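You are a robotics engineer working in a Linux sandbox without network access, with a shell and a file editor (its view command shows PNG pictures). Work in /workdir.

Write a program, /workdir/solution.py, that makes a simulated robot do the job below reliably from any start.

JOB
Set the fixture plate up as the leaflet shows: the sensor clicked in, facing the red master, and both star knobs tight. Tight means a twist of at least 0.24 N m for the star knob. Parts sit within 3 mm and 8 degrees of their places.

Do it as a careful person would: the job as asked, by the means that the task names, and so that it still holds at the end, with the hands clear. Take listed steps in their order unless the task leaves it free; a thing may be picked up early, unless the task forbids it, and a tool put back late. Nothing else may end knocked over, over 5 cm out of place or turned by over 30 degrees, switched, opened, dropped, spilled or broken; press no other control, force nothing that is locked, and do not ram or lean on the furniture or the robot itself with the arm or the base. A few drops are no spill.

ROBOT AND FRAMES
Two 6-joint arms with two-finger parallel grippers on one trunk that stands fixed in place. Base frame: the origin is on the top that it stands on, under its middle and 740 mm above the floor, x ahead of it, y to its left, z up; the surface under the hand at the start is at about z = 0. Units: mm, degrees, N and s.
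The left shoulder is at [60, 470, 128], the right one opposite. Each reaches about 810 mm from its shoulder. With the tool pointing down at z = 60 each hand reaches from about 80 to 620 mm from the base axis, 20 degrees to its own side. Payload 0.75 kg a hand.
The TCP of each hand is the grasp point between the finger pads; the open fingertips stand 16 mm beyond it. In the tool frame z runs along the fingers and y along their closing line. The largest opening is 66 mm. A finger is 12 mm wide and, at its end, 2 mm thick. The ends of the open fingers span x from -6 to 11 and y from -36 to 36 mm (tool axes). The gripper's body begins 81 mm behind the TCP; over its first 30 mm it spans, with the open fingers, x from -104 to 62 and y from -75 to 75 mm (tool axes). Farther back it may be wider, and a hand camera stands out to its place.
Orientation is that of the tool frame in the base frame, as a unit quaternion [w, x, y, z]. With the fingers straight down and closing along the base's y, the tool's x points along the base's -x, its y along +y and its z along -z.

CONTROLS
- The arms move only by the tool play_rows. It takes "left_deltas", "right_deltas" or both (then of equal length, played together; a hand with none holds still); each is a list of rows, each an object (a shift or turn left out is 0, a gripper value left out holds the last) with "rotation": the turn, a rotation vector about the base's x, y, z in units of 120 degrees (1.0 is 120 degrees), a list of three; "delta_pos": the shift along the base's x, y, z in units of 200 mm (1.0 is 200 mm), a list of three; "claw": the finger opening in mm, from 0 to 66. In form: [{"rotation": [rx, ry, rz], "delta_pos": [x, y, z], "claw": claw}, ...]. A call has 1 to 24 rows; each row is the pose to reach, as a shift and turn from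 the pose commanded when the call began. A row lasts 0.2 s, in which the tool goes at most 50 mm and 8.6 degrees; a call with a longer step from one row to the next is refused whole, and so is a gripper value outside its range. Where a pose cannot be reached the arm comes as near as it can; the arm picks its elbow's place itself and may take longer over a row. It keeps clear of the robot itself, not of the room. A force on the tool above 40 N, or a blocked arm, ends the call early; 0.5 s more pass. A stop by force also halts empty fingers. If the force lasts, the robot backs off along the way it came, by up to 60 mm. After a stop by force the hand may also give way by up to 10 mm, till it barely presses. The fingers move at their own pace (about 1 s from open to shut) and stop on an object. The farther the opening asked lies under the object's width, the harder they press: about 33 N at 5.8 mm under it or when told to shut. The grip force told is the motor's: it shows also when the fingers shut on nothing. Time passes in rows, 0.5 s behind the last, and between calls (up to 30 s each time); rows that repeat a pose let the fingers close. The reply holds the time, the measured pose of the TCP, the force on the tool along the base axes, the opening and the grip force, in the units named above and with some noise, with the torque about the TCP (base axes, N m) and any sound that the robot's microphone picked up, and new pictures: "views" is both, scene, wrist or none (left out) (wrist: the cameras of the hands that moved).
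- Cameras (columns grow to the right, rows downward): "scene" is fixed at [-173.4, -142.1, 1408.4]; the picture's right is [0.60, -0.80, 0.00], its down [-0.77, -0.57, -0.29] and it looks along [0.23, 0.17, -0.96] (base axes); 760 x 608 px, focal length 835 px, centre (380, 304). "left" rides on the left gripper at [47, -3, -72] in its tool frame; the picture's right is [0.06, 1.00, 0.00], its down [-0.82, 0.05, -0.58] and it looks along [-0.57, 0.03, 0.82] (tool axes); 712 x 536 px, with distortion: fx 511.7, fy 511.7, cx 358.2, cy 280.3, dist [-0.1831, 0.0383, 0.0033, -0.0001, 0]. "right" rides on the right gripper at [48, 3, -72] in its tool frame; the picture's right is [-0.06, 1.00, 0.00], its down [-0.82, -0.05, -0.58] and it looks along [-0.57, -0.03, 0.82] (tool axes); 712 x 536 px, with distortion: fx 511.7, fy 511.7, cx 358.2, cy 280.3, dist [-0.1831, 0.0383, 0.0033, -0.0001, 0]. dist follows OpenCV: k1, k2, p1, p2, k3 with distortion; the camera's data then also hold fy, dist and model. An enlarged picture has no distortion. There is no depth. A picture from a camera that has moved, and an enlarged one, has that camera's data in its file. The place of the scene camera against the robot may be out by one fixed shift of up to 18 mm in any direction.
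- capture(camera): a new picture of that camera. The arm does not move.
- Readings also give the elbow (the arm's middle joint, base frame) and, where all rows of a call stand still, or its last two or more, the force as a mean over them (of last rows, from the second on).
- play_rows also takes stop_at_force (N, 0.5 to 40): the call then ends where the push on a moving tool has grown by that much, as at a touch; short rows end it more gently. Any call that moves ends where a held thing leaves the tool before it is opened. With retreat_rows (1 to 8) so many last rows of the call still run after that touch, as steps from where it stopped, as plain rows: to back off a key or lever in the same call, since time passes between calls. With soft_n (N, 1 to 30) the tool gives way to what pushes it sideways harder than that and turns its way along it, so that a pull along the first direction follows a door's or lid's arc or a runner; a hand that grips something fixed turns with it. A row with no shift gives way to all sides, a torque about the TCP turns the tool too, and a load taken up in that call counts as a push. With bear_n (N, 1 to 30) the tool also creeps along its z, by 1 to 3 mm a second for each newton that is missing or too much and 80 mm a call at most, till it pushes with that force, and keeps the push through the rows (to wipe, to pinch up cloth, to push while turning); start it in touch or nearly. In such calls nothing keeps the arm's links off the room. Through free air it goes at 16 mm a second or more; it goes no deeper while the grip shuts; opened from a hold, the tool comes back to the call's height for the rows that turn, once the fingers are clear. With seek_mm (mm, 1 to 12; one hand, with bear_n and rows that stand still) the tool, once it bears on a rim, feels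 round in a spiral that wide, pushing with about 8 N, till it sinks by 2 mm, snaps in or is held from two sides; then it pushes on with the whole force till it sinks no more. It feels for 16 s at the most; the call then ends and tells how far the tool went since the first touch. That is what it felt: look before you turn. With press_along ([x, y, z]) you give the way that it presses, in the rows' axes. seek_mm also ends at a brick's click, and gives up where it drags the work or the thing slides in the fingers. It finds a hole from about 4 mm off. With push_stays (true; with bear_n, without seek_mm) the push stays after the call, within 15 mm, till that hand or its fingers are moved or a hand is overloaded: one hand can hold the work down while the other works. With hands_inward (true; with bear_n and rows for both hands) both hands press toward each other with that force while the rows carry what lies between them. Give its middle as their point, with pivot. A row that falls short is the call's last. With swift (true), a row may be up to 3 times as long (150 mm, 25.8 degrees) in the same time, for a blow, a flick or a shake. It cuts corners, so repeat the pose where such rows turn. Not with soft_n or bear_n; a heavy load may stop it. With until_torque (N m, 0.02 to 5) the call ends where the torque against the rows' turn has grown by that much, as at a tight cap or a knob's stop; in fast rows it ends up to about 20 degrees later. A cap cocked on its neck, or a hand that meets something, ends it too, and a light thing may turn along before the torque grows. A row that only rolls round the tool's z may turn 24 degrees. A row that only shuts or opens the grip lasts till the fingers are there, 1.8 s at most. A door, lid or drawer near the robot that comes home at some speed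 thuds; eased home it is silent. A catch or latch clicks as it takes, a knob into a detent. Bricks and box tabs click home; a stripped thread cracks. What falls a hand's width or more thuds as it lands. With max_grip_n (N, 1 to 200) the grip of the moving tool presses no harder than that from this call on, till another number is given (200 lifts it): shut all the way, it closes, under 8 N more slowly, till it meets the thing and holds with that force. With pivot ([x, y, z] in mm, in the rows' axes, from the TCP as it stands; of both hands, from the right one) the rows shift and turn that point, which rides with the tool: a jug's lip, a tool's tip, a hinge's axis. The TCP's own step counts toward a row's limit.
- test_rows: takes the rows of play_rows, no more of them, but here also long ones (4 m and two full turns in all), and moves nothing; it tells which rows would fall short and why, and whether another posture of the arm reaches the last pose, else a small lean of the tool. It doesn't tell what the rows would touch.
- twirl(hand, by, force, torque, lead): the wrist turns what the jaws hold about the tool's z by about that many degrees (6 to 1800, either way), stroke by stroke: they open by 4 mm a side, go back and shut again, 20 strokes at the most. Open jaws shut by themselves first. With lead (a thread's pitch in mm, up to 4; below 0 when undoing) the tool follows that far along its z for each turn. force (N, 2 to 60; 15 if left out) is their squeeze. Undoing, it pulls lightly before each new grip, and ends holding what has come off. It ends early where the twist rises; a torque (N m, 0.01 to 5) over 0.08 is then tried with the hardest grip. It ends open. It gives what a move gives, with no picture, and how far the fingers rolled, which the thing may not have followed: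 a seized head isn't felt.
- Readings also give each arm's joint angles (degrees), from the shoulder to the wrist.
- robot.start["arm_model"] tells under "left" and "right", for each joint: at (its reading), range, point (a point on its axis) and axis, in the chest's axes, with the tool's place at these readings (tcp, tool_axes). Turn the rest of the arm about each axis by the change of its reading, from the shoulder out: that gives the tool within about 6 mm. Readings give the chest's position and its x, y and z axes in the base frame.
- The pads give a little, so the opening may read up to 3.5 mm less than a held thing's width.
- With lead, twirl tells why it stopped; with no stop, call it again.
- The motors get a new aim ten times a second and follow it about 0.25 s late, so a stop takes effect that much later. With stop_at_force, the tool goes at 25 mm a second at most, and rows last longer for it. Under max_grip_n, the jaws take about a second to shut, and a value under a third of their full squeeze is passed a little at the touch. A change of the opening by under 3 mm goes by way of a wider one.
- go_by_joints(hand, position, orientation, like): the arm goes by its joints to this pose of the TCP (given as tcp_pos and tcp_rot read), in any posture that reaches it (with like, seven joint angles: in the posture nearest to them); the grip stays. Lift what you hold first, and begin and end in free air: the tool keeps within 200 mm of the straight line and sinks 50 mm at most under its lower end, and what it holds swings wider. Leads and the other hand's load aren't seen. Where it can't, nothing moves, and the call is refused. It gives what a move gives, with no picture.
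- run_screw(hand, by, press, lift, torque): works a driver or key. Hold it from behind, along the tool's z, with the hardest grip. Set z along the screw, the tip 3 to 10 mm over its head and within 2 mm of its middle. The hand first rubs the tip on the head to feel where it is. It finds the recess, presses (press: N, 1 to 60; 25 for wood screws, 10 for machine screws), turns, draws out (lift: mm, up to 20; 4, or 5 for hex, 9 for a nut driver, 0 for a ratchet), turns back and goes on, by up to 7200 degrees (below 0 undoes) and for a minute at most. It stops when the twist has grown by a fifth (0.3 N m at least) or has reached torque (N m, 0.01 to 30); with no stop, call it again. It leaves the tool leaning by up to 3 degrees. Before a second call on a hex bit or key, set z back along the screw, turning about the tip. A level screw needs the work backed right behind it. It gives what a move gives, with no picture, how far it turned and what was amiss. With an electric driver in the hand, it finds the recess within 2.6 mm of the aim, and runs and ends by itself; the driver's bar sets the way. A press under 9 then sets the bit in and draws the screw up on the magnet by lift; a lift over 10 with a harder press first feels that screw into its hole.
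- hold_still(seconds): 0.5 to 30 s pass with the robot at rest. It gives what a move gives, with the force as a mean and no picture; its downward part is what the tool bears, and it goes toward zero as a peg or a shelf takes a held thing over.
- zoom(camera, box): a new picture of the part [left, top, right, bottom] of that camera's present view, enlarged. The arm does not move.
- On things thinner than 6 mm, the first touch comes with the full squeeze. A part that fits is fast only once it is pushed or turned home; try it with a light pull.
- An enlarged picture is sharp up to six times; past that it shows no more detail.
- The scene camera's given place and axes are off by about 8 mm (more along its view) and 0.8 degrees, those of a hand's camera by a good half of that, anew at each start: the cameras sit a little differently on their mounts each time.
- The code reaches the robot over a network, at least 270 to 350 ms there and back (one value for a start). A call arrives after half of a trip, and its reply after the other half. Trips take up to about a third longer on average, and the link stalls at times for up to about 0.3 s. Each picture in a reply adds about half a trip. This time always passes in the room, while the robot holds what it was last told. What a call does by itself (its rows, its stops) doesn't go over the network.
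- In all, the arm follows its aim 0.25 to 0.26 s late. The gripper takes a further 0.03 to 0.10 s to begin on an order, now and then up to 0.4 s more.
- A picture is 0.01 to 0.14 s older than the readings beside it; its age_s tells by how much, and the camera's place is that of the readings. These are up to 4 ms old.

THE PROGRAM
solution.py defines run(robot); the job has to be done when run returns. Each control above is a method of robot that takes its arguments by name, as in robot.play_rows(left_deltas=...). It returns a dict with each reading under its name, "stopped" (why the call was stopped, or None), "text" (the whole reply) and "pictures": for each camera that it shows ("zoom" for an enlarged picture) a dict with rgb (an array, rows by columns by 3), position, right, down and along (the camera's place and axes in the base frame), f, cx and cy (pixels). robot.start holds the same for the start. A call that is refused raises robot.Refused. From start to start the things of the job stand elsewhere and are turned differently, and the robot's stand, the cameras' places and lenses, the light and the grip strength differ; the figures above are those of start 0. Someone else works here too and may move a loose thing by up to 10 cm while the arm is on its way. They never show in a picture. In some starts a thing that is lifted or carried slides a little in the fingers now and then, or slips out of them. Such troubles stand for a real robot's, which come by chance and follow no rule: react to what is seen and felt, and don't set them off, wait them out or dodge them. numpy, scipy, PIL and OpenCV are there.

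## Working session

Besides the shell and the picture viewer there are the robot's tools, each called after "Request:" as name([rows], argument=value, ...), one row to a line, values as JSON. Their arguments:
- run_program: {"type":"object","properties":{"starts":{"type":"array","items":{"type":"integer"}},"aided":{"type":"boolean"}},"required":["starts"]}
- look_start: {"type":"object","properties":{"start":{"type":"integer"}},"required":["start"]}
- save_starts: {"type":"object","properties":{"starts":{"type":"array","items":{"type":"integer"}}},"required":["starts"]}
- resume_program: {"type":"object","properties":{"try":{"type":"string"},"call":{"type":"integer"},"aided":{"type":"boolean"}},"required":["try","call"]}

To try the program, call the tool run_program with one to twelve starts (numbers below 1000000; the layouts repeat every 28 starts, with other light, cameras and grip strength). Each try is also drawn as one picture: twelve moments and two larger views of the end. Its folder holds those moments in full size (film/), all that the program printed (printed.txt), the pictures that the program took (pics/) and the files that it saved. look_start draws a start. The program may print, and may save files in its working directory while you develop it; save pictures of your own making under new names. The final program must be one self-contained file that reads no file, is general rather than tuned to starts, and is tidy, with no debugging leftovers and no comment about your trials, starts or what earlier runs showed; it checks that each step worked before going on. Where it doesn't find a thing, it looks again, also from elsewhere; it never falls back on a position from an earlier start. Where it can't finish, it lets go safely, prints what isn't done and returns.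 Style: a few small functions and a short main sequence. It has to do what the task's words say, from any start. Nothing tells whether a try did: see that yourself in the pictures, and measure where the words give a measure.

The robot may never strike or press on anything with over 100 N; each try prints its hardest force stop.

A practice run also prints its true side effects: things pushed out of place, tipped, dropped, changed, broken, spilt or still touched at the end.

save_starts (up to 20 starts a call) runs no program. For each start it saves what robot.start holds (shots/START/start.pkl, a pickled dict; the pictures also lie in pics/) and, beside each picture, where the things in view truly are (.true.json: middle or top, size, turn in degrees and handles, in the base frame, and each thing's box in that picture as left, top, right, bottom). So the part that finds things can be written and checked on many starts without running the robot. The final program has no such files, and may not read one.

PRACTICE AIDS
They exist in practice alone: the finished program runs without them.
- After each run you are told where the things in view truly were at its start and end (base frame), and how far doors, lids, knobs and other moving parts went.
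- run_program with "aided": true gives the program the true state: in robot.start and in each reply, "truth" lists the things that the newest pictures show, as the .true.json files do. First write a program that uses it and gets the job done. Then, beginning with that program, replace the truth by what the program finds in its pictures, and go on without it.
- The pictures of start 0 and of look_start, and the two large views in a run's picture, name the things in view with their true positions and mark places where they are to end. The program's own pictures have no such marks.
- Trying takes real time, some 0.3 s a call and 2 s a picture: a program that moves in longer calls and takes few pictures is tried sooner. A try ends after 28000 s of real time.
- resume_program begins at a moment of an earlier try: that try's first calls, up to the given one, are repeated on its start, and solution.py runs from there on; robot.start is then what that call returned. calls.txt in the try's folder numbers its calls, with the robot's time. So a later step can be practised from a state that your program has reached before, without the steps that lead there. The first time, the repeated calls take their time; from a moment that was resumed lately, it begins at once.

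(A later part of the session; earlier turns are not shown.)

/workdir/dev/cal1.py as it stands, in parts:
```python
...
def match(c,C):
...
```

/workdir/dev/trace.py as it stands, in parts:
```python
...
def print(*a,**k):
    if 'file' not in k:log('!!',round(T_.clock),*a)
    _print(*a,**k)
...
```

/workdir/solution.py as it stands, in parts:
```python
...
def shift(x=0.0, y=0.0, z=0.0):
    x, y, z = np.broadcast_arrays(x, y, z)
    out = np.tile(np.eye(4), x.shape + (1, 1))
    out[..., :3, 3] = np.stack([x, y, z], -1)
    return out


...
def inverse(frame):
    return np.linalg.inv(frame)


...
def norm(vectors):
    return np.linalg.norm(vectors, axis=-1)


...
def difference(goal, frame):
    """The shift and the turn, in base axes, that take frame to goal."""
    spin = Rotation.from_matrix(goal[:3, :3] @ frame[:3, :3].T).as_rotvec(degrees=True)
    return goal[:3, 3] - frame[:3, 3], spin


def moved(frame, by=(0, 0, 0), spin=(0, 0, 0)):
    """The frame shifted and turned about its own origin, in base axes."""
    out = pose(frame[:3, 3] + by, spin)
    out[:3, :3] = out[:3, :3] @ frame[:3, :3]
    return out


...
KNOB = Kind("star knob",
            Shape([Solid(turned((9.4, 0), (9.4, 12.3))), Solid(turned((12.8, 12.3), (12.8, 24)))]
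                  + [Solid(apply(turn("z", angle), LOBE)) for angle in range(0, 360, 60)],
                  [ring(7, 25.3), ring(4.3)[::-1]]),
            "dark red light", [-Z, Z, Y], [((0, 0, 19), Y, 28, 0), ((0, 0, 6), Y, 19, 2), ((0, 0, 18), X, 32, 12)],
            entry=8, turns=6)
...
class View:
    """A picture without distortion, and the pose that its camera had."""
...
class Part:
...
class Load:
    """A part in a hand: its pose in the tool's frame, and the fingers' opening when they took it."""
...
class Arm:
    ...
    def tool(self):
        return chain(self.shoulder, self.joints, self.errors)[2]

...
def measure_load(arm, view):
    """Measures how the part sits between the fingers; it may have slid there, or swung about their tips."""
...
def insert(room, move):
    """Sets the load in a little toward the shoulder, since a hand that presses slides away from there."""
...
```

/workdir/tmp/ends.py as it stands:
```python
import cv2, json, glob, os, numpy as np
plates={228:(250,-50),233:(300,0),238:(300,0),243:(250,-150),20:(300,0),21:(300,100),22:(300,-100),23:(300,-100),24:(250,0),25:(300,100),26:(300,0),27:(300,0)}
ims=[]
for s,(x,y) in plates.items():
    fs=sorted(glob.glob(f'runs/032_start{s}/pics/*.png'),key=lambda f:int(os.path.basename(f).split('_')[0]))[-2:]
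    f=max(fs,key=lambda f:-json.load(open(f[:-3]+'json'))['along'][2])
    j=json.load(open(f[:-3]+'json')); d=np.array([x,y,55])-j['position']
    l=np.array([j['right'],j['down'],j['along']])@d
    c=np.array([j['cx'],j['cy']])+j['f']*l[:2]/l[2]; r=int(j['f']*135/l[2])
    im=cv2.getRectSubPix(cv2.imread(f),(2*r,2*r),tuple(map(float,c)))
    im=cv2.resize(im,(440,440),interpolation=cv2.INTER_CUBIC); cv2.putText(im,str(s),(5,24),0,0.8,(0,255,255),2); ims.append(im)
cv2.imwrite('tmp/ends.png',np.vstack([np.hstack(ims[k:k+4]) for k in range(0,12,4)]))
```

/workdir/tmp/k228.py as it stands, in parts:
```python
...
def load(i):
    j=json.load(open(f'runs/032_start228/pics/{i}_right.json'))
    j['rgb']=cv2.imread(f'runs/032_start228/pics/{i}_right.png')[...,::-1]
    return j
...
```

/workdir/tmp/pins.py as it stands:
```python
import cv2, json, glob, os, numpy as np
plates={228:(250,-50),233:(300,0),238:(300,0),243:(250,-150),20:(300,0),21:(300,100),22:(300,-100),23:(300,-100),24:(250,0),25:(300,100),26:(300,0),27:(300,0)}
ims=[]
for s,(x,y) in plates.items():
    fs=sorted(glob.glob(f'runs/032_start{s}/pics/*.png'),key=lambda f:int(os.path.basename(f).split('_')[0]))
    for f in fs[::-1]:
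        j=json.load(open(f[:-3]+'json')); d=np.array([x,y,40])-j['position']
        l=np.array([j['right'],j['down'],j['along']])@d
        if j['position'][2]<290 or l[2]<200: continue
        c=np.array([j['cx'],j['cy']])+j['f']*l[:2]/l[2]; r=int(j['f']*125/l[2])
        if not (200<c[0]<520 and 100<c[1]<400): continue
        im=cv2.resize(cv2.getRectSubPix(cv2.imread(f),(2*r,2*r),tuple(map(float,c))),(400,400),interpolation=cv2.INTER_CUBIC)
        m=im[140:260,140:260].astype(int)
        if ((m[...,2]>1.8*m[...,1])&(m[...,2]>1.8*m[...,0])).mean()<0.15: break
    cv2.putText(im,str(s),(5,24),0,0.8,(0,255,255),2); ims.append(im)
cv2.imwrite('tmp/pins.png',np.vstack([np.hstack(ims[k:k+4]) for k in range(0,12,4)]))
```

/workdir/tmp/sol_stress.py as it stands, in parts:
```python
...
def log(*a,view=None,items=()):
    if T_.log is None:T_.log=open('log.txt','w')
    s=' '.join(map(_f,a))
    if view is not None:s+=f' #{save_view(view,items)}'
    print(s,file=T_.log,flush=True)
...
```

```bash
cd /workdir && cat > tmp/kstat.py <<'E'
import glob,re,numpy as np,collections
vec=lambda s:[np.array(v.split(),float) for v in re.findall(r'\[([-\d. ]+)\]',s)]
rows=collections.defaultdict(list)
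for f in sorted(glob.glob('runs/02[6-9]_*/log.txt')+glob.glob('runs/030_*/log.txt')):
    L=open(f).read().split('\n');kind=None
    for i,l in enumerate(L):
        m=re.match(r'== \d+ (.*) (left|right) (final|STOP)',l)
        if m:kind=m[1] if m[3]=='final' else None
        if kind and l.strip().startswith('plate_in') and L[i+1].strip().startswith('creep') and "{'bear_n': 4}" in L[i+2]:
            c=vec(L[i+1])[0];b=vec(L[i+2])
            ok=1
            if kind=='star knob':
                try: ok=vec(L[i+4])[0][2]<vec(L[i+3])[0][2]+6 and "{'bear_n': 4}" in L[i+4]
                except: ok=0
            rows[kind].append(np.r_[c,b[0],b[2][2],ok])
np.set_printoptions(precision=1,suppress=True,linewidth=160)
for k,r in rows.items():
    r=np.array(r);print(k,len(r),'creep z',np.percentile(r[:,2],[0,5,50,95]),'after z',np.percentile(r[:,5],[5,50,95,100]))
r=np.array(rows['star knob'])
print('caught',r[:,7].mean(),'lateral creep',np.percentile(np.hypot(r[:,0],r[:,1]),[50,90,100]),'after',np.percentile(np.hypot(r[:,3],r[:,4]),[50,90,100]),'Fz',np.percentile(r[:,6],[5,50,95,100]))
trav=r[:,2]+9.5-r[:,5];drift=np.hypot(*(r[:,3:5]-r[:,:2]).T)
for a,b in((-2,.2),(.2,1),(1,2),(2,9)):
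    m=(trav>=a)&(trav<b);print('travel',a,b,m.sum(),'drift',drift[m].mean().round(2) if m.any() else '', 'caught',r[m,7].mean().round(2) if m.any() else '')
print(r[r[:,7]==0])
E
python3 tmp/kstat.py; grep -h "was stopped" runs/02[6-9]_*/printed.txt runs/030_*/printed.txt | cut -c1-120
```

```text
rest pin 149 creep z [-5.5 -2.9 -1.1  1.1] after z [-1.2  0.1 11.5 14.5]
orange corner locator 49 creep z [-3.8 -2.8 -1.2  0.7] after z [-0.5  0.1 10.7 11.2]
blue corner locator 146 creep z [-5.  -3.  -0.9  0.9] after z [-0.7 -0.  10.1 11.4]
sensor holder 52 creep z [-5.6 -3.3 -1.   1.5] after z [-0.2  0.3 10.9 12.9]
sensor 49 creep z [-3.3 -3.  -0.6  2.2] after z [ 0.5  1.2 11.1 11.4]
heel post 93 creep z [-4.9 -2.5 -1.   1.1] after z [ 0.4  1.2 12.  17.9]
master 42 creep z [-5.8 -4.8 -1.4  1.1] after z [-0.9 -0.2  5.8  8.3]
clamp strap 86 creep z [-3.4 -2.8 -0.5  2. ] after z [-0.1  5.9 19.7 20.7]
star knob 87 creep z [-3.2 -2.1 -0.4  0.8] after z [6.3 7.8 9.1 9.4]
caught 0.9655172413793104 lateral creep [0.6 1.2 1.9] after [0.6 1.2 4.7] Fz [ 1.5  4.7  8.6 11. ]
travel -2 0.2 38 drift 0.04 caught 1.0
travel 0.2 1 5 drift 0.55 caught 1.0
travel 1 2 20 drift 0.45 caught 1.0
travel 2 9 24 drift 0.92 caught 0.88
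[[ 0.4 -0.   1.   2.8  3.8  7.3 10.6  0. ]
 [-0.1  0.5  1.   2.3  4.   8.  10.9  0. ]
 [-0.4  1.9  0.4  0.   3.1  7.9  8.1  0. ]]
Looking round: the left arm was stopped: stopped in row 11 (left hand): the arm was blocked; the commanded pose is now t
Step 5: the left arm was stopped: stopped in row 1 (left hand): the force on the tool passed its limit at 41 N (the read
```

```bash
cd /workdir && export OMP_NUM_THREADS=1 OPENBLAS_NUM_THREADS=1; cat > tmp/kbias.py <<'E'
import sys,glob,re,pickle; sys.path.insert(0,'/workdir')
from solution import *
np.set_printoptions(precision=1,suppress=True,linewidth=160)
vec=lambda s:[np.array(v.split(),float) for v in re.findall(r'\[([-\d. ]+)\]',s)]
def getview(d,n):
    p=pickle.load(open(f'{d}/v{n:03d}.pkl','rb'));v=View.__new__(View)
    v.rgb=np.ascontiguousarray(cv2.imread(f'{d}/v{n:03d}.png')[...,::-1]);v.pose,v.f,v.centre=p['pose'],p['f'],p['centre'];v.blind=cv2.imdecode(p['blind'],0)
    return v,p
class A:pass
out=[]
for f in sorted(glob.glob('runs/02[6-9]_*/log.txt')+glob.glob('runs/030_*/log.txt')):
    L=open(f).read().split('\n');kind=None;d=f[:-8]
    for i,l in enumerate(L):
        m=re.match(r'== \d+ (.*) (left|right) (final|STOP)',l)
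        if m:kind=m[1] if m[3]=='final' else None
        if kind=='star knob' and l.strip().startswith('measure_load') and "{'bear_n': 4}" in L[i+3]:
            try:v,p=getview(d,int(l.split('#')[1]))
            except Exception:continue
            old=p['items'][0][1];by,spin=vec(l)
            start=moved(old@shift(*KNOB.shape.middle),-by,-spin)@shift(*-KNOB.shape.middle)
            a=A();a.tool=p['tool'];a.load=Load(Part(KNOB),inverse(a.tool)@start,27)
            try:measure_load(a,v)
            except Trouble:print('trouble',d,l);continue
            new=a.tool@a.load.in_hand;dd=difference(inverse(a.tool)@new,inverse(a.tool)@old)
            out.append(np.r_[dd[0],dd[1],vec(L[i+3])[0][2]])
            if norm(dd[0])>1.5:print(d,l.strip(),dd)
o=np.array(out);print(len(o));print(np.percentile(o,[0,5,25,50,75,95,100],axis=0))
print('contact height, new model',np.percentile(o[:,6]-o[:,2],[0,5,25,50,75,95,100]))
E
timeout 550 python3 tmp/kbias.py
```

```text
runs/028_start146 measure_load 0.52 65 [0.4 1.1 -2.0] [0.9 0.2 0.0] #91 (array([ 1.3,  0.1, -1. ]), array([-0.2,  1.3, -0. ]))
runs/028_start157 measure_load 0.51 65 [0.3 1.3 -2.0] [0.6 0.0 -0.1] #105 (array([ 1.3, -0.1, -1.1]), array([-0.1,  1.3, -0.1]))
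runs/028_start184 measure_load 0.51 65 [-0.1 1.4 -1.8] [0.9 -0.2 -0.0] #101 (array([ 1.5, -0. , -1.2]), array([-0.1,  1.4, -0. ]))
runs/029_start179 measure_load 0.48 66 [-0.0 1.6 -1.7] [2.0 0.2 -0.1] #114 (array([ 2.3, -0.3, -1.7]), array([ 0.3,  1.9, -0.3]))
87
[[-0.7 -0.4 -1.7 -0.6 -0.6 -0.3  5.6]
 [-0.5 -0.3 -0.8 -0.5 -0.5 -0.3  6.3]
 [-0.4 -0.1  0.3 -0.1 -0.3 -0.1  7.4]
 [-0.3 -0.   0.4 -0.  -0.2 -0.   7.8]
 [-0.2  0.1  0.5  0.2  0.   0.   8.2]
 [ 1.1  0.2  0.6  0.5  1.2  0.2  9.1]
 [ 2.3  0.3  0.9  0.7  1.9  0.5  9.4]]
contact height, new model [6.2 6.8 7.2 7.5 7.8 8.6 9.2]
```

```bash
cd /workdir && P='plates={28000:(300,0),28001:(300,-100),56002:(300,0),56003:(300,50),84006:(300,0),84007:(300,0),112011:(250,100),112012:(300,0),140016:(300,0),140021:(300,100),168026:(300,0),168027:(300,0)}'
sed -e "s/^plates=.*/$P/" -e 's/032_/034_/' tmp/ends.py > tmp/ends2.py; sed -e "s/^plates=.*/$P/" -e 's/032_/034_/' -e 's/1\.8\*/1.4*/g' tmp/pins.py > tmp/pins2.py; python3 tmp/ends2.py; python3 tmp/pins2.py
python3 - <<'E'
import cv2,numpy as np,glob
a,b=(cv2.resize(cv2.imread(f'/workdir/tmp/{n}.png'),(1120,840),interpolation=cv2.INTER_AREA) for n in('pins','ends'))
cv2.imwrite('/workdir/tmp/both34.png',np.vstack([a,b]))
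E
```

```text
(no output)
```

View /workdir/tmp/both34.png

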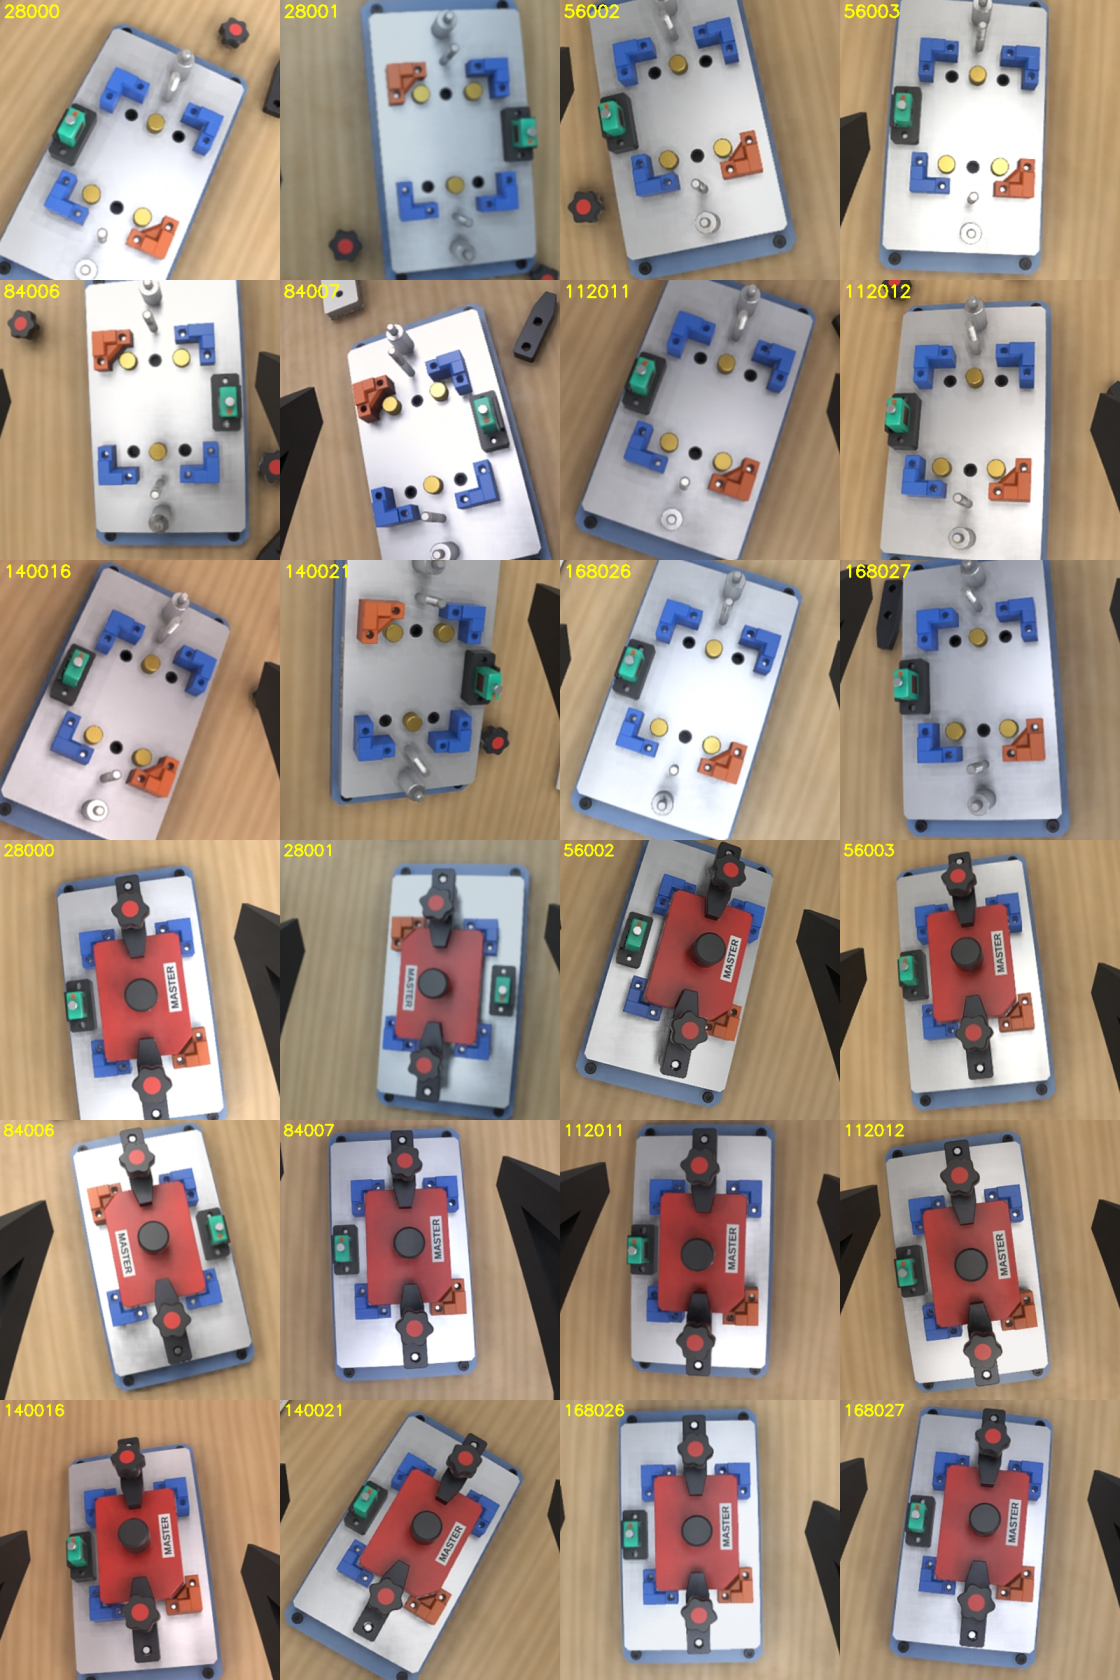

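View /workdir/runs/034_start56003/film.png

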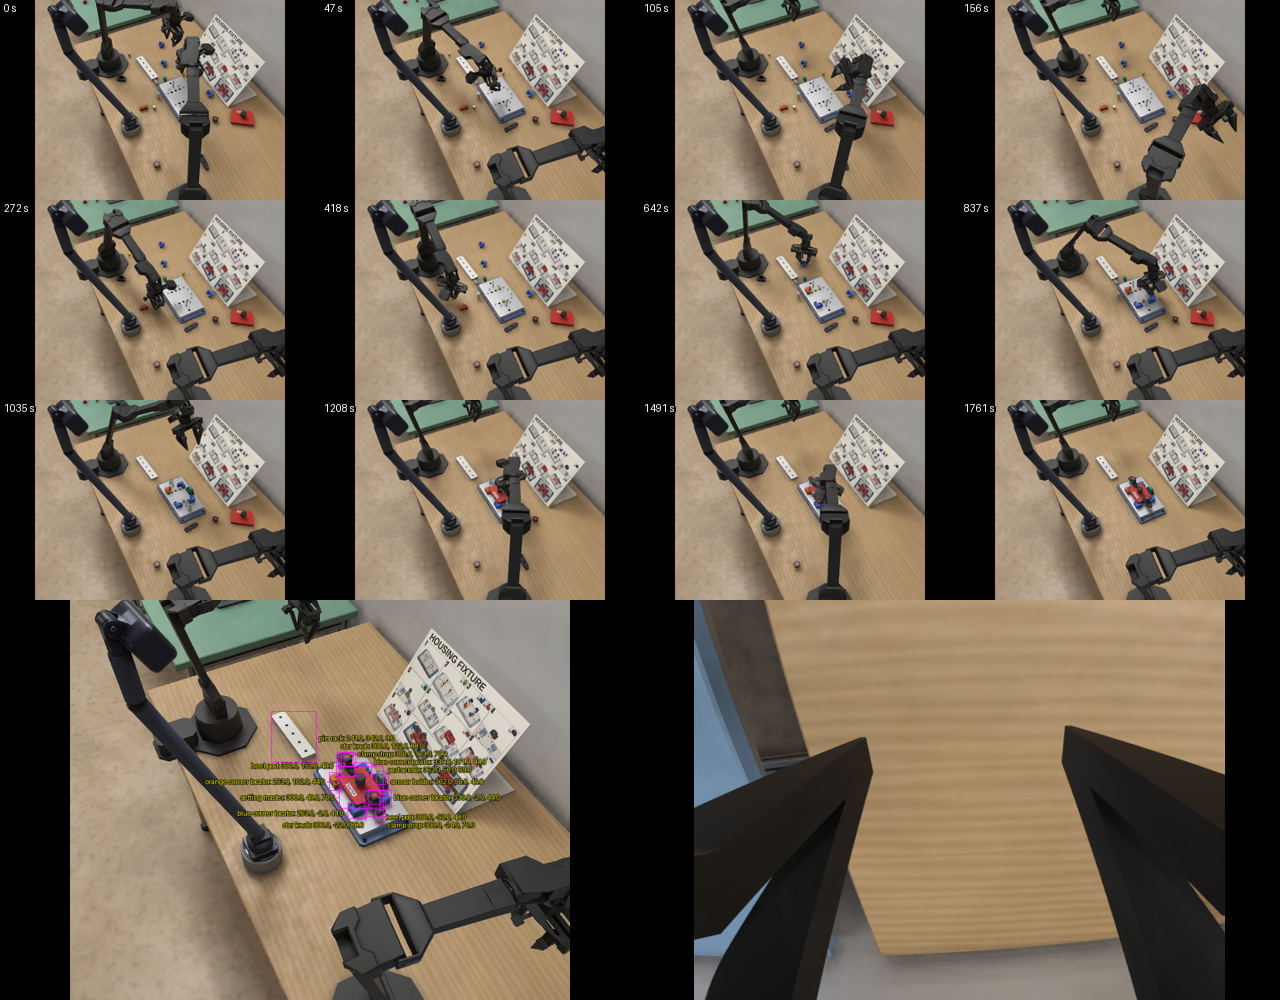

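```bash
cd /workdir && python3 - <<'E'
import cv2,glob,numpy as np
fs=sorted(glob.glob('runs/034_start56003/film/*.png'));a=cv2.imread(fs[-1]);s=a.shape[1]/250
x0,x1,y0,y1=[int(v*s) for v in(100,116,55,72)];t=a[y0:y1,x0:x1]
for f in(fs[0],fs[3],fs[-1]):
    _,m,_,at=cv2.minMaxLoc(cv2.matchTemplate(cv2.imread(f),t,cv2.TM_CCOEFF_NORMED));print(f[-12:],round(m,2),at[0]-x0,at[1]-y0)
E
for p in "has left the" "slid too far\|does not sit in the fingers" "fingers shut to" "not seen where\|lies otherwise" "finds no way\|no arm could" "was stopped"; do echo "$p: $(cat runs/03[24]_*/printed.txt | grep -c "$p") in $(grep -l "$p" runs/03[24]_*/printed.txt | wc -l) tries"; done
grep -l "The fixture is set up" runs/03[24]_*/printed.txt | wc -l; cmp solution.py runs/034_start168027/solution.py && cmp solution.py runs/032_start20/solution.py && echo identical; grep -n -E "open\(|pickle|truth|imwrite|sleep" solution.py
```

```text
lm/00_0s.png 0.83 0 0
/03_156s.png 0.97 0 0
11_1761s.png 1.0 0 0
has left the: 3 in 3 tries
slid too far\|does not sit in the fingers: 6 in 5 tries
fingers shut to: 3 in 3 tries
not seen where\|lies otherwise: 12 in 11 tries
finds no way\|no arm could: 7 in 7 tries
was stopped: 3 in 3 tries
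24
identical
```

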